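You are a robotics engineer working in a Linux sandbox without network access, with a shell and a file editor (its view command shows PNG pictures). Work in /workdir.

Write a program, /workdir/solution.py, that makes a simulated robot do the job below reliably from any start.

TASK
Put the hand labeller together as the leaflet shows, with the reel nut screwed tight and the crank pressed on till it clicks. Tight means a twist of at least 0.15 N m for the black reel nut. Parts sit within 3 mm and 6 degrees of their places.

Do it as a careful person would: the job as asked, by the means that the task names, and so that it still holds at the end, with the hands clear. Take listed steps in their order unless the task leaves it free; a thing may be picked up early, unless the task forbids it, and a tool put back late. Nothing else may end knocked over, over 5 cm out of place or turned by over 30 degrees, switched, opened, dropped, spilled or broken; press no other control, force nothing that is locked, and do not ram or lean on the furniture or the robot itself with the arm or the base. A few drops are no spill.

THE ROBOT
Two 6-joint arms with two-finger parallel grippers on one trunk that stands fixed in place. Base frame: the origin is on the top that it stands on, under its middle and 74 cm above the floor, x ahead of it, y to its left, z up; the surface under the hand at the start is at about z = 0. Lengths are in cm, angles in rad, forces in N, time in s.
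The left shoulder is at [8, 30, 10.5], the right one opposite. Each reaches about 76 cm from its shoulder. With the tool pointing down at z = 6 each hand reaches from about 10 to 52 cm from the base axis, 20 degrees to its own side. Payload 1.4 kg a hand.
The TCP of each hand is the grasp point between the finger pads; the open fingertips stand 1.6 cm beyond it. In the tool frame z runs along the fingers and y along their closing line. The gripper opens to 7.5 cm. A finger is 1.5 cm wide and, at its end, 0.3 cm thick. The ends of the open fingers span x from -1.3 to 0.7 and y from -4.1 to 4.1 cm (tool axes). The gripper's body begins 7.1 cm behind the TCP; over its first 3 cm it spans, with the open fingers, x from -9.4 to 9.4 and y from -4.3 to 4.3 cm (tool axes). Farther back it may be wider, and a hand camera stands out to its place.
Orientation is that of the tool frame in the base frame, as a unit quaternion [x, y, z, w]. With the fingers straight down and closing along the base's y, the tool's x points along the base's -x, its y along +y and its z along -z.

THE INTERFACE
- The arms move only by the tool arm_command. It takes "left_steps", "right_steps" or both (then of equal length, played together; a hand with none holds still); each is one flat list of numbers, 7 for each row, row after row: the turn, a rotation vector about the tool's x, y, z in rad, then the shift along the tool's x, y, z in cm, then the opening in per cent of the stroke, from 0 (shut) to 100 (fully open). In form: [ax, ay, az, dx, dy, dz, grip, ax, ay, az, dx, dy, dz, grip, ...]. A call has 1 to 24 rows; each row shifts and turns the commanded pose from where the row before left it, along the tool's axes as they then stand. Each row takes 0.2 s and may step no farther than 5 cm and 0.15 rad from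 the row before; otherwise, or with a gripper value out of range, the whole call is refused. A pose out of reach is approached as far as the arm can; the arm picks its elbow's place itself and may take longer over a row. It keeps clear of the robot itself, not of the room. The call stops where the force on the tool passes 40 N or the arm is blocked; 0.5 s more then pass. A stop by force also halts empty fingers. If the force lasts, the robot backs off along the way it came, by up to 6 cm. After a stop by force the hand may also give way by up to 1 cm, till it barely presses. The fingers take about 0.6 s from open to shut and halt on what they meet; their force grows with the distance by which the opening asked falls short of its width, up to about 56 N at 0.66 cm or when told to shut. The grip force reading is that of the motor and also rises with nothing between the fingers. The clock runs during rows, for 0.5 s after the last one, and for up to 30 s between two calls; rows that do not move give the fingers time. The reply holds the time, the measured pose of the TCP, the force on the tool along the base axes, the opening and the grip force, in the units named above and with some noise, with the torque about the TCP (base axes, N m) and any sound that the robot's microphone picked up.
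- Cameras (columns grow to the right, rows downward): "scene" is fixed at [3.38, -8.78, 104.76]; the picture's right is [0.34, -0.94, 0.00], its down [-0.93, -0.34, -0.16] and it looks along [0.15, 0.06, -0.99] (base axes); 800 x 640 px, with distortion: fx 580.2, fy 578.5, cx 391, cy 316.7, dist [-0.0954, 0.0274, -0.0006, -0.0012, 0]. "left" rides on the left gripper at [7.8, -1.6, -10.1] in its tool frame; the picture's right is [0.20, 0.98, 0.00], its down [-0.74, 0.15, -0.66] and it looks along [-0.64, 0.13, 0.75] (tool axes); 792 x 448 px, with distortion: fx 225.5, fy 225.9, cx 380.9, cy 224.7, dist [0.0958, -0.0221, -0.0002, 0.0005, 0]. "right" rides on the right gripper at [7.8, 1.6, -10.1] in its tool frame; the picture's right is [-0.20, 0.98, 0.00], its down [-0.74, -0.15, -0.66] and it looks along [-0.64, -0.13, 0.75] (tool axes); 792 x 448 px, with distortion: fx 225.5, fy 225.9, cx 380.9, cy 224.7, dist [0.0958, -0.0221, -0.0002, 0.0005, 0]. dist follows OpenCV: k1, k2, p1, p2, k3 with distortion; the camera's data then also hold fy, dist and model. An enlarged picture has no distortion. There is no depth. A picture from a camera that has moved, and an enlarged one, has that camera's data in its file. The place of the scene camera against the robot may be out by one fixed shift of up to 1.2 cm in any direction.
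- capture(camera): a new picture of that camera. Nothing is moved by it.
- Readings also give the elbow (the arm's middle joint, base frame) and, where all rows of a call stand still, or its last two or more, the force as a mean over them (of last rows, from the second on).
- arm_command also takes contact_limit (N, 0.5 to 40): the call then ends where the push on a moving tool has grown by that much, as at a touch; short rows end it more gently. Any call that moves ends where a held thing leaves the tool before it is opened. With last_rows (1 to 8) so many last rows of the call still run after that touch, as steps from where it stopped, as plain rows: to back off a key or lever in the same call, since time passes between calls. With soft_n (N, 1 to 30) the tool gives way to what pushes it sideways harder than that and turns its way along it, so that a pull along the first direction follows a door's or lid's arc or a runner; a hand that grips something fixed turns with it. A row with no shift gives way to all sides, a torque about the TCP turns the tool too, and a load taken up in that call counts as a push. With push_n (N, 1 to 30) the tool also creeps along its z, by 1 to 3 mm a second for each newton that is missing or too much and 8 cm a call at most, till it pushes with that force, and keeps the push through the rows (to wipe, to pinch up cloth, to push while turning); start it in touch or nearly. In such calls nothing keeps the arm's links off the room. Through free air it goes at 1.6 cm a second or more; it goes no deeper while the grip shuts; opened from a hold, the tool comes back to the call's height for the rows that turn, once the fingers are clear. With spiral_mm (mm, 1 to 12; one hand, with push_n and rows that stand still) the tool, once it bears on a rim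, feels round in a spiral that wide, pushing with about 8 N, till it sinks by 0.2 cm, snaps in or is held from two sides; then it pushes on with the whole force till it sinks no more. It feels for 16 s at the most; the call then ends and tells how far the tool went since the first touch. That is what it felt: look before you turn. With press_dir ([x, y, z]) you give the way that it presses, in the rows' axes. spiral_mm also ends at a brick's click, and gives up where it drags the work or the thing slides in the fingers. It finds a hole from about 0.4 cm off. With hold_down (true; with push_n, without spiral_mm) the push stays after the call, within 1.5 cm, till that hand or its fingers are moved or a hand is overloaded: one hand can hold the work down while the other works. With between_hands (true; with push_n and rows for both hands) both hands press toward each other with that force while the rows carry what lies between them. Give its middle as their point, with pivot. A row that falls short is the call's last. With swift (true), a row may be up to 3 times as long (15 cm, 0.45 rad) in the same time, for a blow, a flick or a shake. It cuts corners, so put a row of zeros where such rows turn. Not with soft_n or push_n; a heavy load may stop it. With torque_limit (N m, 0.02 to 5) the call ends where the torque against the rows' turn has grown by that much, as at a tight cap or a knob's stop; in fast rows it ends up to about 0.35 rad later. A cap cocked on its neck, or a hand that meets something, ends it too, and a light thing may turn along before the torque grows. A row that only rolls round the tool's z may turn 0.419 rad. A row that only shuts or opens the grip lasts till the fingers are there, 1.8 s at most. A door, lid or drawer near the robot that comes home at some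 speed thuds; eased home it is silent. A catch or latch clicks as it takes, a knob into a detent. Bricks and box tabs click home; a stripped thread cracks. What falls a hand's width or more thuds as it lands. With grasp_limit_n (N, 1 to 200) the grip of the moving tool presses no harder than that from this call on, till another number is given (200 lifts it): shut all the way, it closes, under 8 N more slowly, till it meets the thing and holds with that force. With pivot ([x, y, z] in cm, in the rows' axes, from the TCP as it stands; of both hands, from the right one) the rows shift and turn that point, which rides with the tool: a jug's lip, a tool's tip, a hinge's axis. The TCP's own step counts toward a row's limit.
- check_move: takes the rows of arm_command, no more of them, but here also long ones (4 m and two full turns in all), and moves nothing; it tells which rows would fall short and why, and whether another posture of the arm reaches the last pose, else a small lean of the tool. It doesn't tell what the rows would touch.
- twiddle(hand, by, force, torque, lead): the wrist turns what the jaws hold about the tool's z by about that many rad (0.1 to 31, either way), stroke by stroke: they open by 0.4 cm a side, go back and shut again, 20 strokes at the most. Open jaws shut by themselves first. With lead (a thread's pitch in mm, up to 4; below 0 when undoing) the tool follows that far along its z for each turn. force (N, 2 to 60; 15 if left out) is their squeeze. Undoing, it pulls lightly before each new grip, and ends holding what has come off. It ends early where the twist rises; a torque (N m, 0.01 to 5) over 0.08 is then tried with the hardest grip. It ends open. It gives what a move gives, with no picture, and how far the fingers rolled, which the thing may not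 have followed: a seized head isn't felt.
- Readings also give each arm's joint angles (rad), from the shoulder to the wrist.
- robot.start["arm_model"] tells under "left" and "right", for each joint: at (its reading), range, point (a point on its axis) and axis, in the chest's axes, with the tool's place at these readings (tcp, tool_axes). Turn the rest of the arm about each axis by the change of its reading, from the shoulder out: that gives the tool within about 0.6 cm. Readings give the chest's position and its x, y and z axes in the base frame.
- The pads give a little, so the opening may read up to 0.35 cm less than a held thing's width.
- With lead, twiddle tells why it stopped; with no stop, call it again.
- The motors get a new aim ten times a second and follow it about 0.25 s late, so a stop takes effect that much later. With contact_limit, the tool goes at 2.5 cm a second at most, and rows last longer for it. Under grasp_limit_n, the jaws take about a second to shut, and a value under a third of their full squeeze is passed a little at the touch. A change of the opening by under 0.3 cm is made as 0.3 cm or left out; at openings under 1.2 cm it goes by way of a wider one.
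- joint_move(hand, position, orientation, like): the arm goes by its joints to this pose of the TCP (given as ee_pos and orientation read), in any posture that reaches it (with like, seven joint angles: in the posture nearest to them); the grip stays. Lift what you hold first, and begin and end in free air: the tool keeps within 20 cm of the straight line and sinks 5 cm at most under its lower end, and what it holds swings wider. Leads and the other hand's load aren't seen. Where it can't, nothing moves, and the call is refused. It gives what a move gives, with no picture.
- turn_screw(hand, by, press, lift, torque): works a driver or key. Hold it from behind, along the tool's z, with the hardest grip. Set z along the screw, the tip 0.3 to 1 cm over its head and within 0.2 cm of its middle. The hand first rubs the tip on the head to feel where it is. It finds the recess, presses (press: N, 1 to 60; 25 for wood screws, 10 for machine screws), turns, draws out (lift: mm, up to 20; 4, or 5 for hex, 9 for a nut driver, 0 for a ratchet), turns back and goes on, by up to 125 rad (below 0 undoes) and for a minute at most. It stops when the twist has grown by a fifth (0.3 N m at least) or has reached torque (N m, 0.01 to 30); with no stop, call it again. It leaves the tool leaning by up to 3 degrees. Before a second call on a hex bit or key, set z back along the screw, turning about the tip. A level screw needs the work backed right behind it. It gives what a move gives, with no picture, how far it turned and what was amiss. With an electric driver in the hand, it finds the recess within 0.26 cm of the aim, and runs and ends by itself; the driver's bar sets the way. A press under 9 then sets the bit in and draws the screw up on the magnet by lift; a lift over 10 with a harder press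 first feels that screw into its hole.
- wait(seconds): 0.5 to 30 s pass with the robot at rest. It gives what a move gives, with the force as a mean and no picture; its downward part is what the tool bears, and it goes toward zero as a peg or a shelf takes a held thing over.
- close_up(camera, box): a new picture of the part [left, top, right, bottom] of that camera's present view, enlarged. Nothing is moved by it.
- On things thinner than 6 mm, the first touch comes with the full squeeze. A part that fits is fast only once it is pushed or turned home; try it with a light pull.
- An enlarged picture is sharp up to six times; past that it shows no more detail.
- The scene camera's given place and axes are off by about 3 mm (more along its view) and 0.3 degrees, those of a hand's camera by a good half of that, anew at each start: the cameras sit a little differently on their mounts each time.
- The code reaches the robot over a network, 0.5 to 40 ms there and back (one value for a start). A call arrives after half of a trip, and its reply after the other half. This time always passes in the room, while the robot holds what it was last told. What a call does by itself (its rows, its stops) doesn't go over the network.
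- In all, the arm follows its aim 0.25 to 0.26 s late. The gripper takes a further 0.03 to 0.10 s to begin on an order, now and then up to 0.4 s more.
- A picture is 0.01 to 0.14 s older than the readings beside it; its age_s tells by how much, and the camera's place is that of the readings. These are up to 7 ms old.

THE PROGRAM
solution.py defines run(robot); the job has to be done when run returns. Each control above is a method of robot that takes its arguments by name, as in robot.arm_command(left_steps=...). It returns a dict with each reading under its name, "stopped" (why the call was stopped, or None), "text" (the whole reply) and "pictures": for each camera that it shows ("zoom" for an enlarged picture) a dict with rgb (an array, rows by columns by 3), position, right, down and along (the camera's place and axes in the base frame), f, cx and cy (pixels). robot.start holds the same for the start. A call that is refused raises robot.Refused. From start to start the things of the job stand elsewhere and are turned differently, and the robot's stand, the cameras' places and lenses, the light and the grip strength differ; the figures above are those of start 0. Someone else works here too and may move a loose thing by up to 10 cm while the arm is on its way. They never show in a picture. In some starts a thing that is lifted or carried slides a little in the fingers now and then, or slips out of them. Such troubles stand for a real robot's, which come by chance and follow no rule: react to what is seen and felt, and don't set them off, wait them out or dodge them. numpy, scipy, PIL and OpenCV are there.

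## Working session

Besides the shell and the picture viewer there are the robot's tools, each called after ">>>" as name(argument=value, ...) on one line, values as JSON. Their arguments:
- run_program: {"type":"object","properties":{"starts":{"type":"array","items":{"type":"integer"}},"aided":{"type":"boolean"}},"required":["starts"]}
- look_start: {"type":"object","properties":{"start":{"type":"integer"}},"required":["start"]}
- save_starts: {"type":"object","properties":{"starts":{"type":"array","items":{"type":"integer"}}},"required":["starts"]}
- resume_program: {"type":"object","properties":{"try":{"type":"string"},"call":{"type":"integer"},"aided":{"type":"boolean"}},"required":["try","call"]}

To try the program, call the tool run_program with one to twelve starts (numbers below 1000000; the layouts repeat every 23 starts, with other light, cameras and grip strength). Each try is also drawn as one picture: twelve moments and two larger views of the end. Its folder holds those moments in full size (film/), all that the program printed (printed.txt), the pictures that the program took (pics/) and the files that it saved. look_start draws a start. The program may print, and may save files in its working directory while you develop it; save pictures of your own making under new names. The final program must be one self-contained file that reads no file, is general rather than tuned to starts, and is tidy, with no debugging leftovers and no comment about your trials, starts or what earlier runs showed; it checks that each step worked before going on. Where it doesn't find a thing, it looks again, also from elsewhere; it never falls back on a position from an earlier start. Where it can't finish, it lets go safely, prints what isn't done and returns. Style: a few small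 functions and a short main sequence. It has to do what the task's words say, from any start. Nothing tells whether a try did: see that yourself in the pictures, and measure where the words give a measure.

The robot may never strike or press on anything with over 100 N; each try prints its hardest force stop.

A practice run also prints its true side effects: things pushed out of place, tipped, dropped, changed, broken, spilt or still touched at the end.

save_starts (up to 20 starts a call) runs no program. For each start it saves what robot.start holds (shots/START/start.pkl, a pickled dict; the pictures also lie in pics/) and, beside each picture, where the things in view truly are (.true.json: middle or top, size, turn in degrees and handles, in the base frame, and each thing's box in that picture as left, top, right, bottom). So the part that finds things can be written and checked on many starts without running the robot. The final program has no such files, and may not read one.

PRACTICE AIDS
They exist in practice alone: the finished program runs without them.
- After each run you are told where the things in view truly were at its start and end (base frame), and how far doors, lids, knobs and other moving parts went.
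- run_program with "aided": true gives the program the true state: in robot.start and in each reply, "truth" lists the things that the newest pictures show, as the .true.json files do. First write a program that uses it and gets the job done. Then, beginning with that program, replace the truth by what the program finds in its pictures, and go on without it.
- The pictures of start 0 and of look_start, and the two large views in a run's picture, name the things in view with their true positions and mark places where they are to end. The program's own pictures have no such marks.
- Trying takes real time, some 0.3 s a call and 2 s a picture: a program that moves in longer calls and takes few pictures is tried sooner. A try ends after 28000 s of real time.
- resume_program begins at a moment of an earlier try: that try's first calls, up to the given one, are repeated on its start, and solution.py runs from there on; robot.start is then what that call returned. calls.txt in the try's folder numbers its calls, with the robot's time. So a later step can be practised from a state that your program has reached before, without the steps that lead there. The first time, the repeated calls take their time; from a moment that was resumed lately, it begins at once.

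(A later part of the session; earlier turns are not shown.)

```bash
cd /workdir/dev && cat f_arm.py g_bench.py
```

```text
# ---------------------------------------------------------------- moving an arm

class Trouble(Exception):
    """A step went otherwise than planned."""


class Kinematics:
    """An arm's true kinematics for a set of errors.

    These are the offsets of its six joints, the give of four of them per N m, the tilt of its foot,
    the TCP's shift at the home pose, the tool's turn and shift on the last link, and the play of the first joint.
    """

    USUAL = np.r_[np.zeros(6), np.array([0.04, 0.08, 0.5, 1.1, 0, -1]) * DEG, np.zeros(9), 0.15 * DEG]
    DOUBT = np.r_[np.array([0.5, 0.6, 0.7, 2.4, 2.0, 2.2, 0.02, 0.04, 0.2, 0.4, 0.4, 0.3]) * DEG, 0.2, 0.2, 0.2,
                  np.full(3, 0.15 * DEG), 0.08, 0.08, 0.1, 0.05 * DEG]
    HOME = np.array([0, 0.45, 1.45, 1.25, 0, 0])

    def __init__(self, hand, errors):
        self.hand, self.errors = hand, errors
        self.foot, self.tip = pose(turn=(*errors[10:12], 0)), pose(errors[18:21], errors[15:18])
        self.play = errors[21] * np.eye(6)[0]
        self.foot[:3, 3] = (link_poses(hand, self.HOME)[-1] - self.tool(self.joints(self.HOME, 0)))[:3, 3] + errors[12:15]

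    def offsets(self, q):
        return self.errors[:6] + (self.errors[6:10] * weight_torques(self.hand, q)) @ np.eye(4, 6, 1)

    def frames(self, q):
        frames = [self.foot @ link for link in link_poses(self.hand, q)]
        return frames[:-1] + [frames[-1] @ self.tip]

    def tool(self, q):
        return self.frames(q)[-1]

    def joints(self, motors, slack):
        """The true joint angles; slack (-1 to 1) tells against which side of its play the first motor lies."""
        return motors + self.offsets(motors) - slack * self.play

    def motors(self, q, slack):
        return q - self.offsets(q - self.offsets(q)) + np.multiply.outer(slack, self.play)

    def solve(self, tools):
        return joints_for(self.hand, inv(self.foot) @ tools @ inv(self.tip), self.errors[:6])


def slack_along(angles, slack, play):
    """The slack of a joint with this much play at each of a row of angles."""
    return np.array(list(itertools.accumulate(np.diff(angles), lambda s, d: np.clip(s + d / play, -1, 1), initial=slack)))


class Arm:
    """One arm, moved and seen in true poses: its readings are corrected by the errors learnt so far."""

    def __init__(self, robot, hand):
        self.robot, self.hand, self.model = robot, hand, Kinematics(hand, Kinematics.USUAL)
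        self.opening, self.held, self.hold, self.first_hold, self.held_width = STROKE, None, None, None, 0.0
        self.slack, self.heard = 0.0, ""
        self.take(robot.start)
        self.mount = self.given_mount = inv(link_poses(hand, self.motors)[-1]) @ camera_pose(robot.start["pictures"][hand])

    def take(self, reply):
        turn = Rotation.from_quat(reply[self.hand + "_orientation"]).as_rotvec()
        self.motors = joints_for(self.hand, pose(reply[self.hand + "_ee_pos"], turn))[0]
        self.width = reply[self.hand + "_width"]
        self.heard += "".join(line for line in reply["text"].splitlines() if line.startswith("heard"))
        self.reply = reply  # DEV
        return reply

    @property
    def q(self):
        return self.model.joints(self.motors, self.slack)

    @property
    def tool(self):
        return self.model.tool(self.q)

    def balls(self, q, width=None, load=None):
        """Balls that fill the upper arm, the forearm, and the hand with its load (balls in the tool's frame)."""
        frames = self.model.frames(q)
        hand = hand_balls(max(self.width, self.opening) if width is None else width, SIDE[self.hand])
        return (*arm_balls(frames), carried(frames[-1], hand if load is None else np.vstack([hand, load])))

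    def parking(self, swing=0.1):
        """Joint angles with the arm folded up over its shoulder; a load stays low."""
        return np.r_[swing * SIDE[self.hand], (-0.1, 1.8, 1.3) if self.held else (-0.7, 1.7, 0.2), 0, 0]

    def steps(self, motors, longest=(0.149, 4.9)):
        """The rows that take the motors from where they are through these angles."""
        tools = link_poses(self.hand, np.vstack([self.motors, motors]))[-1]
        steps = inv(tools[:-1]) @ tools[1:]
        rows = np.hstack([turn_of(steps), steps[:, :3, 3]])
        rows /= np.maximum((norm(rows.reshape(-1, 2, 3), axis=2) / longest).max(1), 1)[:, None]
        rows = np.column_stack([rows, np.full(len(rows), 100 * self.opening / STROKE)])
        return {self.hand + "_steps": rows.round(5).ravel().tolist()}

    def may_take(self, q):
        """Whether the robot would let the arm go through these joint angles, close to its body as they are."""
        motors = self.model.motors(q, 0)
        motors = np.vstack([np.linspace(self.motors, motors[0], 13)[1:-1], motors])
        short = re.search(r"short: row ([\d, ]+)", self.robot.check_move(**self.steps(motors, np.inf))["text"])
        return not short or int(short[1].split(",")[-1]) <= len(motors) - len(q)

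    def drive(self, motors, **options):
        """One call that takes the motors from where they are through these angles, a row for each."""
        swings = np.vstack([self.motors, motors])[:, 0]
        reply = self.take(self.robot.arm_command(**self.steps(motors), **options))
        swings[1:] += self.motors[0] - swings[-1]
        self.slack = slack_along(swings if np.ptp(swings) > 2 * DEG else swings[[0, -1]], self.slack, 0.15 * DEG)[-1]
        if self.held and self.width < 0.6 * self.held_width:
            name, self.held = self.held.kind.name, None
            raise Trouble(f"the {name} slipped out of the fingers")
        return reply["stopped"]

    def follow(self, way, stride=3.5, **options):
        """Move through joint angles, easing in and out; tells why it stopped on the way, if it did."""
        way = np.vstack([self.q, way])
        way = np.vstack([np.linspace(a, b, 40, endpoint=False) for a, b in zip(way, way[1:])] + [way[-1]])
        motors = self.model.motors(way, slack_along(way[:, 0], self.slack, 0.04 * DEG))
        tools = link_poses(self.hand, motors)[-1]
        steps = inv(tools[:-1]) @ tools[1:]
        effort = np.maximum(norm(steps[:, :3, 3], axis=1) / stride, norm(turn_of(steps), axis=1) / 0.13)
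        effort = np.cumsum(np.r_[0, effort + 1e-9])
        calls = np.linspace(0, effort[-1], 2 + int(effort[-1] / 20))
        for first, last in zip(calls, calls[1:]):
            count = np.arange(int(min(3 * (last - first) + 1, last - first + 3)))
            pace = np.cumsum(np.minimum(np.minimum(count + 1, count[::-1] + 1), 3))
            marks = first + (last - first) * pace / pace[-1]
            stopped = self.drive(np.column_stack([np.interp(marks, effort, joint) for joint in motors.T]), **options)
            if stopped:
                return stopped
        return None

    def glide(self, goal, stride=1.5, **options):
        """Move the tool straight to a pose."""
        start = self.tool
        path, margin = self.model.solve(np.array([nudge(start, share * gap(start, goal)) for share in np.linspace(0.2, 1, 5)]))
        if margin.min() < -0.03:
            raise Trouble("the arm can't get there")
        return self.follow(path, stride, **options)

    def settle(self, goal, within_cm=0.15, **options):
        """Glide to a pose, and again while the arm comes to rest beside it."""
        for _ in range(7):
            miss = gap(self.tool, goal)
            if norm(miss * (5, 5, 5, 1, 1, 0.5)) < within_cm:
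                return
            if self.glide(goal, **options):
                raise Trouble("the hand met something")
        if norm(gap(self.tool, goal)[3:]) > within_cm + 0.3:
            raise Trouble("the arm doesn't get there")

    def press(self, force):
        """Creep straight down until the tool pushes with this force, and ease off again."""
        below = self.model.motors(self.model.solve(pose(-Z) @ self.tool)[0], self.slack)
        down = (inv(link_poses(self.hand, self.motors)[-1]) @ link_poses(self.hand, below)[-1])[:3, 3]
        return self.drive([self.motors] * 6, push_n=force, press_dir=unit(down).round(4).tolist())

    def grip(self, opening, **options):
        self.opening = min(opening, STROKE)
        self.drive(self.motors, **options)

    def look(self, points=None):
        """A view by the hand's camera, enlarged about these points."""
        picture = enlarge(self.robot, self.hand, self.tool @ self.mount, points)
        self.motors = joints_for(self.hand, camera_pose(picture) @ inv(self.given_mount))[0]
        view = View(picture, self.tool @ self.mount, [(finger_shape(self.width), self.tool, 0.12)])
        view.tool = self.tool
        return view

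    def find_mount(self):
        """Measure where the camera sits on the hand, by the fingers in its pictures."""
        shifts = []
        for opening in (2.0, 5.0):
            self.grip(opening)
            view = self.look(place(self.tool, around(-0.5 * Z, np.array([1.5, opening / 2 + 0.5, 2.2]))))
            view.camera, view.screens = self.given_mount, []
            cov = spread(0.002, 0.15, self.given_mount[:3, 3])
            shifts.append(best_fit([view], finger_shape(self.width), ONLY, cov, (0.4, 0.2, 0.1, 0.07), jitters=8))
            note("mount", self.hand, fmt(shifts[-1].at), round(shifts[-1].score, 2))  # DEV
        weights = [inv(found.cov) for found in shifts]
        mean = np.linalg.solve(sum(weights), sum(w @ gap(np.eye(4), found.at) for w, found in zip(weights, shifts)))
        self.mount = inv(nudge(np.eye(4), mean)) @ self.given_mount


# ---------------------------------------------------------------- what is where

class Thing:
    """A part at a pose; a doubtful one has to be seen from near by before it is taken."""

    def __init__(self, kind, at, doubtful=False):
        self.kind, self.at, self.doubtful = kind, at, doubtful

    @property
    def middle(self):
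        return place(self.at, self.kind.middle)


def hull_of(balls):
    corners = np.array(list(itertools.product((-0.75, 0.75), repeat=3)))
    return Solid((balls[:, None, :3] + balls[:, None, 3:] * np.vstack([corners[[0, 3, 5, 6]], around(0, 1.1)])).reshape(-1, 3))


class Bench:
    """The arms, the board, the base with the parts fitted so far (in its frame), and the loose parts."""

    BASE_DOUBT = np.array([0.015, 1.0, 1.0])
    ROOM = [box((-60, 120), (-120, 120), (-5, 0)), *STAND]

    def __init__(self, robot):
        self.robot, self.arms = robot, [Arm(robot, hand) for hand in HANDS]
        self.camera = camera_pose(robot.start["pictures"]["scene"])
        self.board = self.furniture = self.base = self.first_survey = None
        self.loose, self.fitted, self.mistaken = [], [], []
        self.cov = np.diag(np.r_[self.BASE_DOUBT, Kinematics.DOUBT, Kinematics.DOUBT] ** 2)

    def other(self, arm):
        return self.arms[arm is self.arms[0]]

    def missing(self, kind):
        """How many parts of a kind are neither fitted, held nor known to lie somewhere."""
        things = self.loose + self.fitted + [arm.held for arm in self.arms if arm.held]
        return sum(step.kind is kind for step in JOB) - sum(thing.kind is kind for thing in things)

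    def known(self, kind):
        return [thing for thing in self.loose if thing.kind is kind]

    def failures(self, kind, point):
        """How often a part of this kind has turned out not to be at a point."""
        return sum(thing.kind is kind and norm(thing.middle - point) < 1.5 for thing in self.mistaken)

    def strike_off(self, thing):
        self.loose.remove(thing)
        self.mistaken.append(thing)

    def machine(self, but=None):
        return BASE + [solid for thing in self.fitted if thing is not but for solid in moved(thing.kind.shape, thing.at)]

    def bodies(self, arm=None, but=None, parked=False):
        """All that an arm must keep clear of, with the other arm where it is or where it parks."""
        bodies = [(self.ROOM, np.eye(4))] + [(thing.kind.shape, thing.at) for thing in self.loose if thing is not but]
        if self.board is not None:
            bodies += [(self.furniture, self.board), (self.machine(but), self.base)]
        if arm:
            other = self.other(arm)
            bulk = other.balls(other.parking() if parked else other.q)
            bodies.append(([hull_of(balls + (0, 0, 0, 1.2 * parked)) for balls in bulk], np.eye(4)))
        return bodies

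    def ground(self, point):
        """The height of the level surface under a point."""
        return BASE_FOOT + BASE_TOP if within(self.base, point, 13, 7.5) else BOARD_TOP * float(within(self.board, point, 33, 15))

    def supported(self, view, kind, at):
        """A part's pose, moved along the line of sight to the lowest place where it doesn't sink into anything."""
        ray, bodies = view.camera[:3, 3] - at[:3, 3], self.bodies()
        for height in np.arange(-0.4, 8, 0.2) - place(at, kind.points)[:, 2].min():
            tried = pose(ray * height / ray[2]) @ at
            points = place(tried, kind.filling)
            if points[:, 2].min() > 0 and gaps(np.pad(points, ((0, 0), (0, 1))), bodies, 0.0).min() > -0.35:
                return pose(ray * 0.2 / ray[2]) @ tried
        return at

    def look(self, points=None):
        return View(enlarge(self.robot, "scene", self.camera, points), self.camera)

    def chart(self, view):
        return Map(view, np.vstack([balls + (0, 0, 0, margin) for arm in self.arms
                                    for balls, margin in zip(arm.balls(arm.q), (-0.6, 0.3, 0.5))]))

    def survey(self):
        """The scene camera's map of the table, compared with its first."""
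        chart = self.chart(self.look()).balanced(self.board, self.base)
        self.first_survey = self.first_survey or chart
        chart.compare(self.first_survey)
        return chart

    def find_board(self):
        """Find the board and the leaflet behind it, and level the scene camera by the board."""
        view = self.look()
        guess = self.chart(view).slab((1, 0, -1), 33, 15, np.arange(-120, -59, 2.5) * DEG, 0)
        found = best_fit([view], BOARD, [guess], spread((0.01, 0.01, 0.03), 1), (2, 1, 0.6, 0.4), jitters=6)
        note("board", fmt(found.at), round(found.score, 2))  # DEV
        if found.score < 0.3:
            raise Trouble("the board isn't to be seen")
        guesses = found.at @ pose([(x, 27.3, 0) for x in (-4, 0, 4)])
        leaflet = best_fit([view], LEAFLET, guesses, spread((0.003, 0.003, 0.03), (0.5, 2, 0.05)), (2, 1, 0.6, 0.4), jitters=4)
        note("leaflet", fmt(inv(found.at) @ leaflet.at), round(leaflet.score, 2))  # DEV
        self.furniture = BOARD + SURROUNDINGS + moved(LEAFLET, inv(found.at) @ leaflet.at)
        self.camera = levelled(found.at, 0) @ inv(found.at) @ self.camera
        return levelled(found.at, 0)

    def find_base(self):
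        """Find the base, either way round, with the scene camera."""
        guess = self.chart(self.look()).slab((-0.5, 1, -0.5), 13, 7.5, np.arange(0, 180, 5) * DEG, BASE_FOOT)
        view = self.look(place(guess, BASE[0].points * 1.1))
        found = best_fit([view], self.machine(), guess @ SPINS[::12], spread((0.003, 0.003, 0.05), (1, 1, 0.02)), (1.5, 0.7, 0.4, 0.2), jitters=4)
        note("base", fmt(found.at), round(found.score, 2))  # DEV
        if found.score < 0.3:
            raise Trouble("the base isn't to be seen")
        self.base = levelled(found.at, BASE_FOOT)
        self.cov[:3], self.cov[:, :3] = 0, 0
        self.cov[:3, :3] = np.diag(self.BASE_DOUBT ** 2)

    def believe(self, step):
        """The base's pose and the arms' kinematics after a step in all that self.cov covers."""
        return (nudge(self.base, np.r_[0, 0, step[:3], 0]),
                [Kinematics(arm.hand, arm.model.errors + part) for arm, part in zip(self.arms, np.split(step[3:], 2))])

    def sight_base(self, arm, views):
        """Fit the base in views from the hand's present pose, learn from it, and give the base's pose in the tool's frame."""
        tool = arm.tool
        self.cov[:3, :3] += np.diag([0.001, 0.02, 0.02]) ** 2

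        def expected(step):
            base, models = self.believe(step)
            model = models[self.arms.index(arm)]
            return tool @ inv(model.tool(model.joints(arm.motors, arm.slack))) @ base

        step, noise = np.zeros(len(self.cov)), spread(0.15 * DEG, 0.05, tool[:3, 3] - self.base[:3, 3])
        slope = np.column_stack([gap(self.base, expected(d)) / 1e-4 for d in 1e-4 * np.eye(len(step))])
        doubt = slope @ self.cov @ slope.T + noise
        reach = np.clip(1.5 * np.trace(doubt[3:, 3:]) ** 0.5, 0.5, 3.5)
        hiding = [(thing.kind.shape, thing.at, 0.4) for thing in self.loose]
        hiding += [(arm.held.kind.shape, tool @ arm.hold, 0.15)] if arm.held else []
        shown = [view.behind(hiding) for view in views]
        for boldness in (1, 3):
            found = best_fit(shown, self.machine(), [self.base], 4 * boldness * doubt, np.geomspace(reach, 0.1, 5),
                             jitters=int(8 * boldness * reach))
            if found.score > 0.55:
                break
        miss = gap(self.base, found.at)
        surprise = miss @ inv(doubt + found.cov) @ miss
        note("sight", arm.hand, f"score {found.score:.2f} seen {found.seen:.0f} reach {reach:.1f} chi {surprise:.0f}", fmt(inv(self.base) @ found.at))  # DEV
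        picture("base", shown, [(self.machine(), found.at)])  # DEV
        if found.score < 0.45 or found.seen < 60:
            raise Trouble("the base isn't where it was")
        if surprise > 40:
            self.cov[:3, :3] += np.diag(miss[2:5] ** 2)
            noise *= 4
        gain = self.cov @ slope.T @ inv(slope @ self.cov @ slope.T + noise + found.cov)
        for _ in range(3):
            step = gain @ (gap(expected(step), found.at) + slope @ step)
        self.cov -= gain @ slope @ self.cov
        self.base, (self.arms[0].model, self.arms[1].model) = self.believe(step)
        return inv(tool) @ found.at
```

```bash
cd /workdir/dev && cat h_travel.py i_survey.py j_plan.py
```

```text
# ---------------------------------------------------------------- getting about

def clearances(arm, q, bodies, width=None, load=None):
    """The least distance of the arm, at these joint angles, from each solid of bodies and from its own upper arm."""
    upper, fore, hand = arm.balls(np.atleast_2d(q), width, load)
    rough = hand[:, (hand[0, :, 3] > 1) | (np.arange(hand.shape[1]) % 8 == 0), None]
    own = norm(rough[..., :3] - upper[:, None, :, :3], axis=-1) - rough[..., 3] - upper[:, None, :, 3]
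    return np.r_[gaps(np.concatenate([fore, hand], 1), bodies), min(own.min() - 1.2, 3.0)]


def load_of(kind, hold):
    """Balls that fill a held part, in the tool's frame."""
    points = np.vstack([s.middle + share * (s.points[::1 + len(s.points) // 16] - s.middle)
                        for s in kind.shape if not s.inner for share in ((1, 1, 1), (0.4, 0.4, 1))])
    return np.column_stack([place(hold, points), np.full(len(points), 0.2)])


def raised(arm, q, height):
    """Joint angles with the tool at least this high, straight above its place as far as the joints allow."""
    tool = arm.model.tool(q)
    if tool[2, 3] >= height:
        return q
    tool[2, 3] = height
    return np.clip(arm.model.solve(tool)[0], np.minimum(q, LOWEST + (0.1, 0.1, 0.55, 0.1, 0.1, 0.1)), np.maximum(q, HIGHEST - 0.1))


def rise(arm, height):
    """Take the hand straight up by this much."""
    q, start = arm.q, arm.tool[2, 3]
    arm.follow([raised(arm, q, start + share * height) for share in (0.25, 0.5, 0.75, 1)], 1.5)


def travel(bench, arm, goal):
    """Take the arm to these joint angles by a way that is high and clear."""
    bodies, start = bench.bodies(arm), arm.q
    load = load_of(arm.held.kind, arm.hold) if arm.held else None
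    ends = clearances(arm, np.array([start, goal]), bodies, load=load)
    needed = np.minimum(2.0, ends - 0.25 * np.abs(ends) - 0.1)
    for attempt in range(80):
        height = (10, 13, 17, 23)[attempt % 4]
        way = [start, raised(arm, start, height), raised(arm, goal, height), goal]
        if attempt >= 4:
            way.insert(2, np.clip((way[1] + way[2]) / 2 + RANDOM.normal(0, 0.2 + attempt / 150, 6), LOWEST + 0.3, HIGHEST - 0.3))
        legs = (np.linspace(a, b, 3 + int(10 * np.abs(a - b).max())) for a, b in zip(way, way[1:]))
        if all(arm.model.solve(arm.model.tool(leg))[1].min() > -0.05
               and (clearances(arm, leg, bodies, load=load) > needed).all() for leg in legs):
            note("travel", arm.hand, attempt, goal.round(2))  # DEV
            maybe_drop(arm, way)  # DEV
            if arm.follow(way[1:]):
                raise Trouble("the arm was stopped on its way")
            return
    raise Trouble("there is no clear way for the arm")


def park(bench, arm, swing=0.1):
    """Take the arm out of the other's way and of the scene camera's."""
    if np.abs(arm.q - arm.parking(swing)).max() > 0.15:
        travel(bench, arm, arm.parking(swing))


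def viewpoints(bench, arm, target, count):
    """Joint angles, each unlike the ones before, at which the hand's camera sees a point clear of the fingers."""
    q = RANDOM.uniform((-1.7, -0.6, 0.6, -0.2, -0.6, -1.5), (1.7, 1.3, 2.8, 1.35, 0.6, 1.5), (30000, 6))
    tools, eye = arm.model.tool(q), arm.mount[:3, 3]
    local = place(inv(tools), target[None])[:, 0]
    off_axis, distance = angle_between(local - eye, X - eye), norm(local - eye, axis=1)
    steep = angle_between(place(tools, eye[None])[:, 0] - target, Z) < 0.9
    covered = np.any([solid.hides(local, eye, 1.5) for solid in finger_shape(STROKE)], 0)
    usable = (tools[:, 2, 3] > 12) & (tools[:, 2, 2] < -0.75) & steep & ~covered & (off_axis < 0.7)
    q = q[usable][np.argsort((off_axis + distance / 25)[usable])[:40]]
    bodies, apart = bench.bodies(arm), np.linspace(9, 8, len(q))
    while count and apart.max(initial=0) > 0:
        best = apart.argmax()
        apart[best] = 0
        if clearances(arm, q[best], bodies).min() > 2.5:
            apart, count = np.minimum(apart, norm(q - q[best], axis=1)), count - 1
            yield q[best]


def stations(bench, point, count):
    """Take the nearer hand to so many places from which it sees a point; gives its arm at each."""
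    arm = bench.arms[int(point[1] < 0)]
    park(bench, bench.other(arm))
    arm.opening = STROKE
    for q in viewpoints(bench, arm, point, count):
        travel(bench, arm, q)
        yield arm


def calibrate(bench):
    """Learn each arm's errors from views of the base, and bring the scene camera into line with the arms."""
    first = bench.base
    for arm in bench.arms:
        arm.find_mount()
        seen = 0
        for q in viewpoints(bench, arm, bench.base[:3, 3], 8):
            travel(bench, arm, q)
            try:
                bench.sight_base(arm, [arm.look(place(bench.base, BASE[0].points * 1.2))])
                seen += 1
            except Trouble:
                continue
            if seen == 4:
                break
        park(bench, arm)
        note("errors", arm.hand, (arm.model.errors[:12] / DEG).round(1), arm.model.errors[12:15].round(2), arm.model.errors[18:21].round(2), (arm.model.errors[21] / DEG).round(2), fmt(bench.base))  # DEV
    shift = bench.base @ inv(first)
    bench.camera, bench.board = shift @ bench.camera, shift @ bench.board


# ---------------------------------------------------------------- finding the loose parts

SEARCH_ORDER = (COVER, SPOOL, NEST, HUB, ROLL, DRUM, NUT, CRANK, ROLLER, PLATE)


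def search(bench, kind, chart, look, thorough=False):
    """The likeliest part of a kind in a chart, each spot seen enlarged by look; None if there is none."""
    known = bench.loose + [Thing(thing.kind, bench.base @ thing.at) for thing in bench.fitted]
    taken = [(place(thing.at, s.middle), s.half[:2].max() + 0.6) for thing in known for s in thing.kind.shape]
    taken += [(place(bench.board @ PLATE_STAND, (0, 0, 1)), 2.3)] if kind is PLATE else [(place(bench.base, (*SLOT, 2)), 2.6)]
    taken = [(middle, radius / (1 + thorough)) for middle, radius in taken]
    taken += [(thing.middle, 1.5) for thing in bench.mistaken if thing.kind is kind and bench.failures(kind, thing.middle) > 1]
    spoken_for = np.array([thing.middle for thing in known] + [middle for middle, _ in taken])
    best, least = None, 0.25 if thorough else 0.38
    for spot in chart.spots(kind, taken, 8 if kind is PLATE else 4):
        view = look(around(spot, kind.radius + 3))
        found = identify(view, kind, spot, bench.ground(spot), kind.rests + kind.tumbles * thorough, 1.3)
        rating = found.score * min(1.0, 0.5 + chart.agreement(kind, found.at)) * np.clip(found.merit / (4 * kind.radius), 0, 1)
        middle = place(found.at, kind.middle)
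        note("  spot", kind.name, spot[:2], f"score {found.score:.2f} merit {found.merit:.0f} rating {rating:.2f} tilt {angle_between(found.at[:3, 2], Z) / DEG:.0f}", true_near(kind, middle))  # DEV
        if rating > least and norm(spoken_for - middle, axis=1).min() > 1.2:
            doubtful = rating < 0.55 or look != bench.look or bench.failures(kind, middle) > 0
            best, least = Thing(kind, bench.supported(view, kind, found.at), doubtful), rating
            picture("find", [view], [(kind.shape, found.at)])  # DEV
        if least > 0.68:
            break
    note("search", kind.name, f"{least:.2f}", best and fmt(best.at), best and true_near(kind, best.middle))  # DEV
    return best


def plate_in_holder(bench, chart):
    """The peel plate, if it stands in its holder."""
    stand = bench.board @ PLATE_STAND
    view = bench.look(around(place(stand, PLATE.middle), 4)).behind([(BOARD[1:], bench.board, 0.1)])
    found = best_fit([view], PLATE.shape, [stand], spread(0.03, (0.4, 0.4, 0.15)), (0.3, 0.15, 0.1), jitters=30)
    note("plate", round(found.score, 2), fmt(inv(stand) @ found.at), true_near(PLATE, place(found.at, PLATE.middle)))  # DEV
    picture("plate", [view], [(PLATE.shape, found.at)])  # DEV
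    touched = chart.changed[chart.cells(place(stand, PLATE.filling))].mean() > 0.3
    note("changed", chart.changed[chart.cells(place(stand, PLATE.filling))].mean())  # DEV
    return Thing(PLATE, found.at, touched) if found.score > (0.52 if touched else 0.3) else None


def update(bench):
    """Forget the loose parts that the scene camera shows to be gone, and add the missing ones that it shows."""
    chart = bench.survey()
    for thing in list(bench.loose):
        if thing.kind is not PLATE and chart.shows(thing.middle) and chart.agreement(thing.kind, thing.at) < 0.2:
            note("gone", thing.kind.name)  # DEV
            bench.loose.remove(thing)
    for kind in SEARCH_ORDER:
        for _ in range(bench.missing(kind)):
            found = kind is PLATE and plate_in_holder(bench, chart) or search(bench, kind, chart, bench.look)
            bench.loose += [found] if found else []


def look_at(arm, kind, at, margin=1.0):
    return arm.look(around(place(at, kind.middle), kind.radius + margin))


def measure(bench, views, thing, guess, rests=(), drift=0.05):
    """Set a loose part's pose by the hand's views of it: near the guess and lying flat, unless they clearly show
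    it tilted or in another of these rests."""
    hiding = [(bench.machine(), bench.base, 0.2), (BOARD[1:], bench.board, 0.1)]
    hiding += [(other.kind.shape, other.at, 0.3) for other in bench.loose if other is not thing]
    views, kind, fits = [view.behind(hiding) for view in views], thing.kind, []
    spot = place(guess, kind.shape[0].middle)
    for at in [guess] + ([identify(views[0], kind, spot, bench.ground(spot), rests, 2.2).at] if rests else []):
        flat = laid_flat(kind, at, bench.ground(place(at, kind.middle)))
        plain = track(views, kind, flat, spread((0.012, 0.012, 0.1), (0.4, 0.4, 0.1)), drift)
        free = track(views, kind, at, spread(0.12, 0.4, at[:3, :3] @ kind.middle), drift)
        fits.append(likelier(plain, free))
        note("measure", kind.name, f"flat {plain.score:.2f} free {free.score:.2f} seen {fits[-1].seen:.0f}", fits[-1].at[:3, 3].round(2), "free-flat", gap(plain.at, free.at).round(2), true_near(kind, place(fits[-1].at, kind.middle)))  # DEV
    found = first_unless_outdone(fits, 0.3)
    if found is not fits[0]: note("OTHER REST")  # DEV
    picture("measure", views[-1:], [(kind.shape, found.at)])  # DEV
    if found.score > 0.33:
        thing.at = found.at
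    return found.score > 0.33


def inspect(bench, thing):
    """Look at a doubtful part from near by and from two sides, and put its pose right or strike it off."""
    kind = thing.kind
    views = [look_at(arm, kind, thing.at, 2) for arm in stations(bench, thing.middle, 2)]
    thing.doubtful = False
    if views and not measure(bench, views, thing, thing.at, kind.rests + kind.tumbles, 0.25):
        bench.strike_off(thing)
        bench.mistaken.append(thing)


def searches(bench, kind):
    """Look for a part from one place after the other, and then all over again more thoroughly; pauses after each."""
    yield
    for thorough in (False, True):
        for swings in ((0.1, 0.1), (-0.6, 0.6), (0.6, -0.15)):
            for arm, swing in zip(bench.arms, swings):
                park(bench, arm, swing)
            update(bench)
            if thorough and not bench.known(kind):
                yield search(bench, kind, bench.survey(), bench.look, True)
            yield
        for x, y in itertools.product((20, 40), (-36, -12, 12, 36)):
            for arm in stations(bench, np.array([x, y, 6.0]), 1):
                yield search(bench, kind, bench.chart(arm.look()).balanced(bench.board, bench.base), arm.look, thorough)


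def locate(bench, kind):
    """The loose parts of a kind, with no doubt left; one is looked for if none is known."""
    for found in searches(bench, kind):
        bench.loose += [found] if found else []
        for thing in [thing for thing in bench.loose if thing.doubtful]:
            inspect(bench, thing)
        if bench.known(kind):
            return bench.known(kind)
    bench.mistaken.clear()
    raise Trouble(f"the {kind.name} isn't to be found")


# ---------------------------------------------------------------- choosing how to take and put a part

APPROACH, SPARE_OPENING = 5.0, 1.5


def lifted(tool, height):
    return pose(height * Z) @ tool


class Grasp:
    """A tool pose in a part's frame, with the part's width between the pads."""

    def __init__(self, tool, width, cost):
        self.tool, self.width, self.cost = tool, width, cost


@functools.cache
def grasps_of(kind):
    leans = [0] + [side * lean for lean in (10, 20, 30, 38, 45, 52, 59, 70, 82, 94, 110) for side in (1, -1)]
    grasps = [Grasp(pose(point) @ pointing((0, 0, 0), heading * DEG, lean * DEG) @ pose(-depth * Z), width,
                    2.5 * rank + 3 * (depth - depths[0]) + min(abs(lean) / 30, 1.5))
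              for rank, (point, width, headings, depths) in enumerate(kind.grips)
              for heading, lean, depth in itertools.product(headings, leans, depths)]
    return [g for g in grasps if gaps(carried(g.tool, hand_balls(g.width + 0.4, 1)), [(kind.shape, np.eye(4))]).min() > 0.05]


class Stances:
    """What it costs an arm to come straight down on a part at any of its poses, with each grasp.

    The costs begin with what the joints' limits tell. Two checks follow on demand: the room around the hand,
    and, near the robot's body, the robot's own word.
    """

    def __init__(self, arm, poses, grasps, height, bodies, extra=0.0):
        self.arm, self.poses, self.grasps, self.bodies = arm, poses, grasps, bodies
        tools = poses @ np.array([grasp.tool for grasp in grasps])[:, None]
        self.q, margin = arm.model.solve(np.array([lifted(tools, share * height) for share in (0, 0.4, 1)]))
        margin, tilt = margin.min(0), angle_between(tools[..., :3, 2], -Z)
        strain = 0.15 / np.maximum(margin, 0.01) + tilt ** 2 + 0.1 * np.sum(self.q[0, ..., 4:] ** 2, -1)
        self.costs = np.where((margin > 0.03) & (tilt < 62 * DEG), strain + extra, np.inf)
        self.unchecked = np.full(self.costs.shape, 2)

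    def best(self, grasp):
        return self.poses[self.costs[grasp].argmin()]

    def confirm(self, grasp):
        """Whether the cheapest stance with a grasp has its whole cost already; if not, its next check is made."""
        at = grasp, self.costs[grasp].argmin()
        q, width = self.q[::-1, at[0], at[1]], min(self.grasps[grasp].width + SPARE_OPENING, STROKE)
        if self.unchecked[at] == 0:
            return True
        if self.unchecked[at] == 1:
            self.costs[at] += 0 if self.arm.may_take(q) else np.inf
            self.unchecked[at] = 0
            return False
        *room, own = clearances(self.arm, q, self.bodies, width)
        crowding = 2 * np.sum(np.maximum(0.6 - np.array(room), 0) ** 2) + 100 * max(0, 0.08 - min(room)) + 2 * max(0, 1.5 - own)
        self.costs[at] += crowding if min(room) > -0.25 and own > -2.2 else np.inf
        self.unchecked[at] = min(own + 1.4, *room[1:len(Bench.ROOM)]) < 2.9
        return False


def cheapest(*places, limit=np.inf):
    """Cost, arm's index and grasp's index of the cheapest way to serve all places (each: Stances for each arm)."""
    own = np.array([grasp.cost for grasp in places[0][0].grasps])
    while True:
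        totals = own + sum(np.array([stances.costs.min(1) for stances in place]) for place in places)
        arm, grasp = np.unravel_index(totals.argmin(), totals.shape)
        if totals[arm, grasp] >= limit:
            return np.inf, arm, grasp
        if all(place[arm].confirm(grasp) for place in places):
            return totals[arm, grasp], arm, grasp


class Goal:
    """Where a part is to go: on a level surface, or (with the step of the job) on the base."""

    def __init__(self, bench, kind, at=None, step=None):
        self.kind, self.step, self.extra = kind, step, 0.0
        self.poses, self.height = (bench.base @ step.seat if step else at) @ kind.twins, APPROACH - 2
        if step:
            near = [s for s in bench.machine() if norm(s.middle[:2] - step.seat[:2, 3]) < kind.radius + 1]
            self.height = max(s.points[:, 2].max() for s in near + BASE[:1]) + 1.5 - step.seat[2, 3]
        if step and kind is CRANK:
            self.poses, self.extra = self.poses[0] @ SPINS, np.minimum(np.arange(len(SPINS)), 1.0)

    def stances(self, arm, grasps, bodies):
        leans = np.array([[angle_between(grasp.tool[:3, 2], -Z)] for grasp in grasps])
        return Stances(arm, self.poses, grasps, self.height, bodies, self.extra + 60 * leans * (self.kind is NUT and bool(self.step)))


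def free_poses(bench, kind, bodies):
    """Poses in which a part could rest for a while, clear of everything, the handiest first."""
    spots = np.array([(x, y, 0.0) for x in range(12, 46, 3) for y in range(-42, 43, 3) if x > 20 or abs(y) < 16])
    ring = (kind.radius + 1) * SPINS[::3, :3, 0]
    rests = kind.rests[:1 if kind is PLATE else 2]
    for spot in spots[np.argsort(norm(spots - (28, 0, 0), axis=1) + RANDOM.uniform(0, 20, len(spots)))]:
        levels = {bench.ground(point) for point in spot + ring}
        spot[2] = max(levels)
        if len(levels) == 1 and spot[2] <= BOARD_TOP:
            balls = np.column_stack([spot + np.vstack([ring, 0.4 * ring]) + 1.3 * Z, np.zeros(16)])
            if np.sum(gaps(balls, bodies) < 2.2) <= 2:
                for rest, heading in itertools.product(rests, SPINS[::3]):
                    if heading[0, 0] == 1 or not (kind.round and rest[2, 2] == 1):
                        yield pose(spot) @ heading @ rest


def plan(bench, things, step, shunned):
    """The thing, arm, grasp and goal for the next move: to the seat if that goes well, else to a better place."""
    grasps, moves = grasps_of(step.kind), []
    for thing in things:
        rooms = {arm: bench.bodies(arm, thing, parked=True) for arm in bench.arms}
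        takes = [Stances(arm, thing.at @ thing.kind.twins, grasps, APPROACH, bodies) for arm, bodies in rooms.items()]
        for arm, tool in shunned:
            tools = takes[0].poses @ np.array([grasp.tool for grasp in grasps])[:, None]
            takes[bench.arms.index(arm)].costs += 3 * (norm((tools - tool)[..., :3, :] * (3, 3, 3, 1), axis=(2, 3)) < 2)
        seat = Goal(bench, step.kind, step=step)
        puts = [seat.stances(arm, grasps, bodies) for arm, bodies in rooms.items()]
        moves.append((*cheapest(takes, puts), thing, takes, seat))
        limit = min(move[0] for move in moves) - 5
        if limit > 3 and cheapest(takes)[0] < np.inf:
            for at in itertools.islice(free_poses(bench, step.kind, bench.bodies(but=thing)), 250):
                halt = Goal(bench, step.kind, at)
                between = [halt.stances(arm, grasps, bodies) for arm, bodies in rooms.items()]
                first = cheapest(takes, between, limit=limit)
                if first[0] < np.inf:
                    rest = min(cheapest(between, puts, limit=limit - first[0])[0], 30 + norm(at[:2, 3] - (28, 0)))
                    if first[0] + rest < limit:
                        limit = first[0] + rest
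                        moves.append((limit + 5, *first[1:], thing, takes, halt))
    cost, arm, grasp, thing, takes, goal = min(moves, key=lambda move: move[0])
    if cost == np.inf:
        thing.doubtful = True
        raise Trouble(f"the {step.kind.name} can't be taken where it lies")
    thing.at = takes[arm].best(grasp)
    note("plan", step.kind.name, f"cost {cost:.1f}", bench.arms[arm].hand, "lean", round(angle_between(grasps[grasp].tool[:3, 2], -Z) / DEG), "grip", grasps[grasp].width, "seat" if goal.step else "HALT " + fmt(goal.poses[0]), "tilt", round(angle_between((thing.at @ grasps[grasp].tool)[:3, 2], -Z) / DEG))  # DEV
    return thing, bench.arms[arm], grasps[grasp], goal
```

```bash
cd /workdir/dev && cat k_steps.py l_finish.py m_main.py
```

```text
# ---------------------------------------------------------------- taking a part and putting it on

def sight_load(arm, view):
    """See how the held part sits between the fingers."""
    kind, tool = arm.held.kind, view.tool
    axes, lever = np.kron(np.eye(2), tool[:3, :3]), Z - arm.first_hold[:3, 3]
    plain, free = (track([view], kind, tool @ arm.first_hold, axes @ spread(turn, shift, lever) @ axes.T)
                   for turn, shift in (((0.01, 0.015, 0.015), (0.05, 0.03, 0.08)), ((0.04, 0.2, 0.1), (0.4, 0.04, 0.4))))
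    found = likelier(plain, free)
    note("load", f"plain {plain.score:.2f} free {free.score:.2f} seen {found.seen:.0f} w {arm.width}", "plain", gap(arm.first_hold, inv(tool) @ plain.at).round(2), "free", gap(arm.first_hold, inv(tool) @ free.at).round(2), true_near(kind, place(found.at, kind.middle)))  # DEV
    picture("load", [view], [(kind.shape, found.at)])  # DEV
    arm.hold = inv(tool) @ found.at
    if found is free:
        arm.first_hold = arm.hold


def sight_on_pin(bench, arm, thing, at):
    """Fit a part that sits on a pin, at a height that isn't known well."""
    kind = thing.kind
    view = look_at(arm, kind, at, 2).behind([(bench.machine(but=thing), bench.base, 0.05)])
    found = track([view], kind, at, spread((0.03, 0.03, 0.1), (0.08, 0.08, 0.5)))
    note("on pin", kind.name, f"{found.score:.2f}", gap(at, found.at).round(2), true_near(kind, place(found.at, kind.middle)))  # DEV
    picture("pin", [view], [(kind.shape, found.at)])  # DEV
    return found


def hover(bench, arm, tool, width):
    """Bring the hand, open for this width, to above a pose."""
    park(bench, bench.other(arm))
    arm.opening = min(width + SPARE_OPENING, STROKE)
    travel(bench, arm, arm.model.solve(lifted(tool, APPROACH))[0])


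def take(bench, arm, thing, grasp):
    """Grip a loose part, guided by the hand's camera, and lift it; False if it turns out to lie otherwise than planned."""
    hover(bench, arm, thing.at @ grasp.tool, grasp.width)
    guess, views = thing.at, []
    for height, closeness in ((APPROACH, 2.0), (2.2, 0.2), (0, 0.1)):
        arm.settle(lifted(thing.at @ grasp.tool, height), closeness)
        views.append(look_at(arm, thing.kind, thing.at))
        if not measure(bench, views, thing, guess, thing.kind.rests * (height == APPROACH)):
            bench.strike_off(thing)
            raise Trouble(f"the {thing.kind.name} isn't where it was")
        room = clearances(arm, arm.model.solve(thing.at @ grasp.tool)[0], bench.bodies(but=thing))[:-1].min()
        if norm(gap(guess @ grasp.tool, thing.at @ grasp.tool) * (4, 4, 4, 1, 1, 0.5)) > 1.2 or room < -0.3:
            return False
    arm.settle(thing.at @ grasp.tool, 0.15)
    if np.ptp(place(thing.at, thing.kind.points)[:, 2]) < 0.6:
        arm.press(2)  # for so flat a thing the fingertips have to rest on the ground
    arm.grip(0, grasp_limit_n=15 if grasp.width > 4 and thing.kind.round else 35)
    shift = gap(inv(grasp.tool), inv(arm.tool) @ thing.at)
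    note("gripped", arm.width, arm.reply[arm.hand + "_grasp_force"], shift.round(2))  # DEV
    if not 0.75 * grasp.width - 0.08 < arm.width < grasp.width + 0.2:
        bench.strike_off(thing)
        raise Trouble(f"the {thing.kind.name} isn't between the fingers as it should be")
    bench.loose.remove(thing)
    arm.held, arm.held_width = thing, arm.width
    arm.hold = arm.first_hold = nudge(inv(grasp.tool), shift * (0, 1, 0, 1, 0, 1))
    rise(arm, APPROACH)
    sight_load(arm, look_at(arm, thing.kind, arm.tool @ arm.hold))
    return True


def let_go(arm):
    """Open the fingers and take them straight up."""
    arm.held = None
    arm.grip(arm.width + SPARE_OPENING + 0.1)
    rise(arm, APPROACH)


def lower(arm, goal, limit=8):
    """Go down to a pose for as long as that gains something; gives the height that is left."""
    before, left = np.inf, gap(goal, arm.tool)[5]
    while left > 0.1 and before - left > 0.15:
        stopped = arm.glide(lifted(goal, -0.2), 0.5, contact_limit=limit)
        before, left = left, gap(goal, arm.tool)[5]
        note("down", limit, bool(stopped), gap(goal, arm.tool).round(2), arm.reply[arm.hand + "_force"])  # DEV
        if left > 0.1 and not stopped:
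            rise(arm, left)  # the command has run ahead of the soft arm by this much
            note("eased", gap(goal, arm.tool).round(2), arm.reply[arm.hand + "_force"])  # DEV
    return left


def carrying_stances(bench, arm, goal):
    """The stances for putting the held part at a goal; None if there is none."""
    stances = goal.stances(arm, [Grasp(inv(arm.hold), arm.width, 0)], bench.bodies(arm))
    return stances if cheapest([stances])[0] < np.inf else None


def bring(bench, arm, goal):
    """Carry the held part to above its goal; gives the pose that it is to have there."""
    stances = carrying_stances(bench, arm, goal)
    if not stances:
        raise Trouble(f"the {goal.kind.name} can't be put there as it is held")
    travel(bench, arm, arm.model.solve(lifted(stances.best(0) @ inv(arm.hold), goal.height))[0])
    return stances.best(0)


def set_aside(bench, arm, goal=None):
    """Put the held part down at a goal, or else on any free spot."""
    thing = arm.held
    goals = (Goal(bench, thing.kind, at) for at in itertools.islice(free_poses(bench, thing.kind, bench.bodies()), 300))
    goal = next((g for g in itertools.chain([goal], goals) if g and carrying_stances(bench, arm, g)), None)
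    if not goal:
        return False
    thing.at = bring(bench, arm, goal)
    sight_load(arm, look_at(arm, thing.kind, arm.tool @ arm.hold))
    arm.settle(lifted(thing.at @ inv(arm.hold), 0.6), 0.2)
    lower(arm, thing.at @ inv(arm.hold), 6)
    let_go(arm)
    bench.loose.append(thing)
    return True


def aim(bench, arm, seat):
    """Look at the base and the held part; gives the tool's pose for the part to be at seat (in the base's frame)."""
    kind = arm.held.kind
    near = np.vstack([around(place(at, kind.middle), kind.radius + 0.5) for at in (arm.tool @ arm.hold, bench.base @ seat)])
    views = [arm.look(place(bench.base, BASE[0].points * 1.1)), arm.look(near)]
    sight_load(arm, views[1])
    base = bench.sight_base(arm, views)
    return arm.tool @ base @ seat @ inv(arm.hold)


def insert(bench, arm, goal):
    """Put the held part on its seat, aiming anew and a little wider each time that it catches, and see that it sits."""
    thing, depth = arm.held, goal.step.travel
    seat = inv(bench.base) @ bring(bench, arm, goal)
    home = aim(bench, arm, seat)
    for attempt in range(9):
        arm.settle(lifted(home, depth + 0.5), 0.15)
        short = -0.13 * home[:3, 2] * (1, 1, 0)  # a leaning hand slides forward as it presses
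        home = pose(short + 0.022 * attempt * spin(Z, 2.4 * attempt)[:3, 0]) @ aim(bench, arm, seat)
        arm.settle(lifted(home, depth + 0.3), 0.06)
        if lower(arm, home) < max(depth - 1.5, 0.3):
            break
    else:
        raise Trouble(f"the {thing.kind.name} doesn't go on")
    let_go(arm)
    for arm in itertools.chain([arm], stations(bench, place(bench.base @ seat, thing.kind.middle), 2)):
        found = sight_on_pin(bench, arm, thing, bench.base @ seat)
        if found.score > 0.45:
            break
    if found.score < 0.35 or abs(gap(bench.base @ seat, found.at)[5]) > 0.25:
        bench.loose += [Thing(thing.kind, found.at)] if found.score > 0.35 else []
        raise Trouble(f"the {thing.kind.name} doesn't sit on its place")
    bench.fitted.append(Thing(thing.kind, seat))


def put_on(bench, step, tried):
    """Fetch a step's part, regripping it where that is needed, and put it on its seat."""
    for arm in bench.arms:
        seat = Goal(bench, step.kind, step=step)
        if arm.held:
            tried.append(None)
            if (tried[-2:] == [None, None] or not carrying_stances(bench, arm, seat)) and set_aside(bench, arm):
                break
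            return insert(bench, arm, seat)
    for _ in range(6):
        thing, arm, grasp, goal = plan(bench, locate(bench, step.kind), step, [grip for grip in tried if grip])
        tried.append((arm, thing.at @ grasp.tool))
        if not take(bench, arm, thing, grasp):
            tried.pop()
        elif goal.step or not set_aside(bench, arm, goal):
            return insert(bench, arm, Goal(bench, step.kind, step=step))
    raise Trouble(f"the {step.kind.name} can't be brought to its place")


# ---------------------------------------------------------------- screwing the nut tight, pressing the crank on

PITCH, TWIST = 0.125, 0.4


def widest_turn(bench, kind, at, angles, starts):
    """Arm, grasp, and first and last angle of the longest run of angles through which a part can be turned about its z."""
    grasps = [grasp for grasp in grasps_of(kind) if grasp.tool[2, 2] < -0.8]
    bodies, runs = bench.bodies(but=bench.fitted[-1]), []
    for arm in bench.arms:
        stances = Stances(arm, at @ spin(Z, angles), grasps, APPROACH, bodies)
        for (index, grasp), start in itertools.product(enumerate(grasps), starts):
            costs = stances.costs[index, start:start + 14]
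            count = int(np.cumprod(costs < 4).sum())
            if count:
                cost = 8 * angle_between(grasp.tool[:3, 2], -Z) + grasp.cost / 4 + costs[:count].mean() - count
                runs.append((cost, arm, grasp, angles[start], angles[start + count - 1], stances.q[0, index, start:start + count]))
    for _, arm, grasp, first, last, q in sorted(runs, key=lambda run: run[0]):
        if first != last and clearances(arm, q, bodies, grasp.width + SPARE_OPENING).min() > 0.08:
            note("turn", kind.name, arm.hand, round(first, 2), round(last, 2), fmt(grasp.tool), grasp.width)  # DEV
            return arm, grasp, first, last
    raise Trouble(f"the {kind.name} can't be turned")


def sweep(arm, angle, axis, sink=0.0, **options):
    """Turn the tool about the upright line through a point, going down by sink."""
    shares = np.linspace(0, 1, 25)[1:]
    tools = pose(axis - np.outer(shares, sink * Z), np.outer(shares, angle * Z)) @ pose(-axis) @ arm.tool
    return arm.follow(arm.model.solve(tools)[0], **options)


def close_in(bench, arm, at, grasp, heights):
    """Come down to a grasp on the part fitted last, looking at it from these heights above that; gives its pose."""
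    thing = bench.fitted[-1]
    for height in heights:
        arm.settle(lifted(at @ grasp.tool, height), 0.3)
        found = sight_on_pin(bench, arm, thing, at)
        if found.score < 0.33:
            raise Trouble(f"the {thing.kind.name} isn't where it was")
        at = found.at @ spin(unit(np.cross(found.at[2, :3], Z)), -angle_between(found.at[2, :3], Z))
    arm.settle(at @ grasp.tool, 0.12)
    return at


def hold_fast(arm, grasp, force):
    arm.grip(0, grasp_limit_n=force)
    if abs(arm.width - grasp.width) > 0.4:
        raise Trouble("the part isn't between the fingers as it should be")


def tighten(bench):
    """Screw the nut down, stroke by stroke, until two strokes running are stopped by its twist."""
    nut = bench.fitted[-1]
    arm, grasp, first, last = widest_turn(bench, NUT, bench.base @ nut.at, -np.arange(38) * 15 * DEG, range(24))
    at, sink, stops = bench.base @ nut.at @ spin(Z, first), PITCH * (first - last) / (2 * np.pi), 0
    hover(bench, arm, at @ grasp.tool, grasp.width)
    for stroke in range(int(60 / (first - last + 0.1))):
        at = close_in(bench, arm, at, grasp, [0] if stroke else [APPROACH, 0])
        hold_fast(arm, grasp, 42)
        nut.at[2, 3], start = at[2, 3] - BASE_FOOT, arm.tool
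        stopped = sweep(arm, last - first, at[:3, 3], sink + 0.05, torque_limit=TWIST)
        turned = (0.5 - turn_of(arm.tool @ inv(start))[2]) % (2 * np.pi) - 0.5
        note("stroke", stroke, stopped and stopped[:60], arm.width, round(turned, 2), arm.reply[arm.hand + "_force"], arm.reply[arm.hand + "_wrist_torque"])  # DEV
        stops = stops + 1 if "torque" in (stopped or "") and (turned < 0.4 or not stops) else 0
        arm.grip(grasp.width + SPARE_OPENING)
        if stops == 2:
            break
        sweep(arm, turned, at[:3, 3])
    rise(arm, APPROACH)
    if stops < 2 or nut.at[2, 3] > NUT_SEAT[2, 3] + 0.25:
        raise Trouble("the black nut doesn't get tight on the cover")
    nut.at = NUT_SEAT


def press_crank(bench):
    """Press on the crank, right over the shaft, with the shut fingertips until it clicks."""
    at = bench.base @ bench.fitted[-1].at
    pokes = [Grasp(pointing(2.3 * Z, heading, lean * DEG) @ pose((-0.5 * np.sign(lean), 0, -1.58)), 0, lean / 4 + RANDOM.uniform())
             for heading in np.arange(24) * 15 * DEG for lean in (0, 5, 10, 15, 20, 30)]
    cost, index, poke = cheapest([Stances(arm, at[None], pokes, APPROACH, bench.bodies()) for arm in bench.arms])
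    if cost == np.inf:
        raise Trouble("the crank can't be pressed")
    arm, poke = bench.arms[index], pokes[poke]
    note("poke", arm.hand, round(cost, 1), fmt(poke.tool))  # DEV
    hover(bench, arm, at @ poke.tool, 0)
    close_in(bench, arm, at, poke, [APPROACH, 1])
    arm.grip(0)
    arm.heard = ""
    home = arm.tool  # DEV
    for force in (10, 22, 30):
        arm.press(force)
        note("press", force, gap(home, arm.tool).round(2), arm.reply[arm.hand + '_force'], words(arm.reply)[1:])  # DEV
        if "snap" in arm.heard:
            break
    rise(arm, APPROACH)
    if "snap" not in arm.heard:
        raise Trouble("the crank doesn't click")
    bench.fitted[-1].at[2, 3] = CRANK_SEAT[2, 3]


def turn_crank(bench):
    """Turn the crank until it points as the leaflet shows."""
    crank = bench.fitted[-1]
    for _ in range(5):
        at, left = bench.base @ crank.at, turn_of(CRANK_SEAT @ inv(crank.at))[2]
        if abs(left) < 3 * DEG:
            return
        arm, grasp, _, reached = widest_turn(bench, CRANK, at, np.linspace(0, left, 2 + int(abs(left) / (15 * DEG))), [0])
        wanted = at @ spin(Z, reached)
        hover(bench, arm, at @ grasp.tool, grasp.width)
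        at = close_in(bench, arm, at, grasp, [APPROACH, 0])
        hold_fast(arm, grasp, 15)
        sweep(arm, turn_of(wanted @ inv(at))[2], at[:3, 3])
        crank.at = crank.at @ spin(Z, reached)
        let_go(arm)
        found = sight_on_pin(bench, arm, crank, wanted)
        crank.at = crank.at @ spin(Z, turn_of(found.at @ inv(wanted))[2])
    raise Trouble("the crank doesn't stay as it is turned")


# ---------------------------------------------------------------- the job

def get_ready(bench):
    """Find the board and the base, and learn the arms' errors."""
    for arm in bench.arms:
        park(bench, arm)
    board = bench.find_board()
    bench.find_base()
    bench.board = board
    calibrate(bench)


def clear_hands(bench):
    """Take each hand up from the work, letting go of what it doesn't carry, and out of the way."""
    for arm in bench.arms:
        arm.grip(0 if arm.held else max(arm.opening, arm.width + SPARE_OPENING * (arm.opening == 0)))
        rise(arm, 12 - arm.tool[2, 3])
    for arm in bench.arms:
        park(bench, arm)


def persist(bench, action, tries):
    """Do a step; after a trouble, clear the hands, see how things stand now and try again."""
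    for attempt in range(tries):
        try:
            if attempt and bench.board is not None:
                clear_hands(bench)
                bench.find_base()
                update(bench)
            return action(bench)
        except (Trouble, bench.robot.Refused) as trouble:
            print("Trouble:", trouble)
            note("TROUBLE", trouble)  # DEV
    raise Trouble("it went wrong too often")


def put_away(bench):
    """Put down whatever is still held, and clear the hands."""
    for arm in bench.arms:
        if arm.held and not set_aside(bench, arm):
            lower(arm, lifted(arm.tool, -arm.tool[2, 3]), 8)
            let_go(arm)
    clear_hands(bench)


def leaflet():
    """The steps of the job, each as words and an action."""
    yield "find the labeller", get_ready
    if DO == ["survey"]: yield "survey", update  # DEV
    for step in JOB:
        if DO and step.kind.name.split()[-1] not in DO: continue  # DEV
        yield f"fit the {step.kind.name}", functools.partial(put_on, step=step, tried=[])
        if step.kind is NUT:
            yield "screw the nut tight", tighten
    if DO and "crank" not in DO: return  # DEV
    yield "press the crank on", press_crank
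    yield "turn the crank as the leaflet shows", turn_crank


def run(robot):
    robot = Spy(robot)  # DEV
    bench, steps = Bench(robot), list(leaflet())
    try:
        while steps:
            persist(bench, steps[0][1], 10)
            checkpoint(bench, steps[0][0])  # DEV
            steps.pop(0)
    except Trouble:
        print("Not done:", "; ".join(words for words, _ in steps))
    with contextlib.suppress(Trouble):
        persist(bench, put_away, 3)
```

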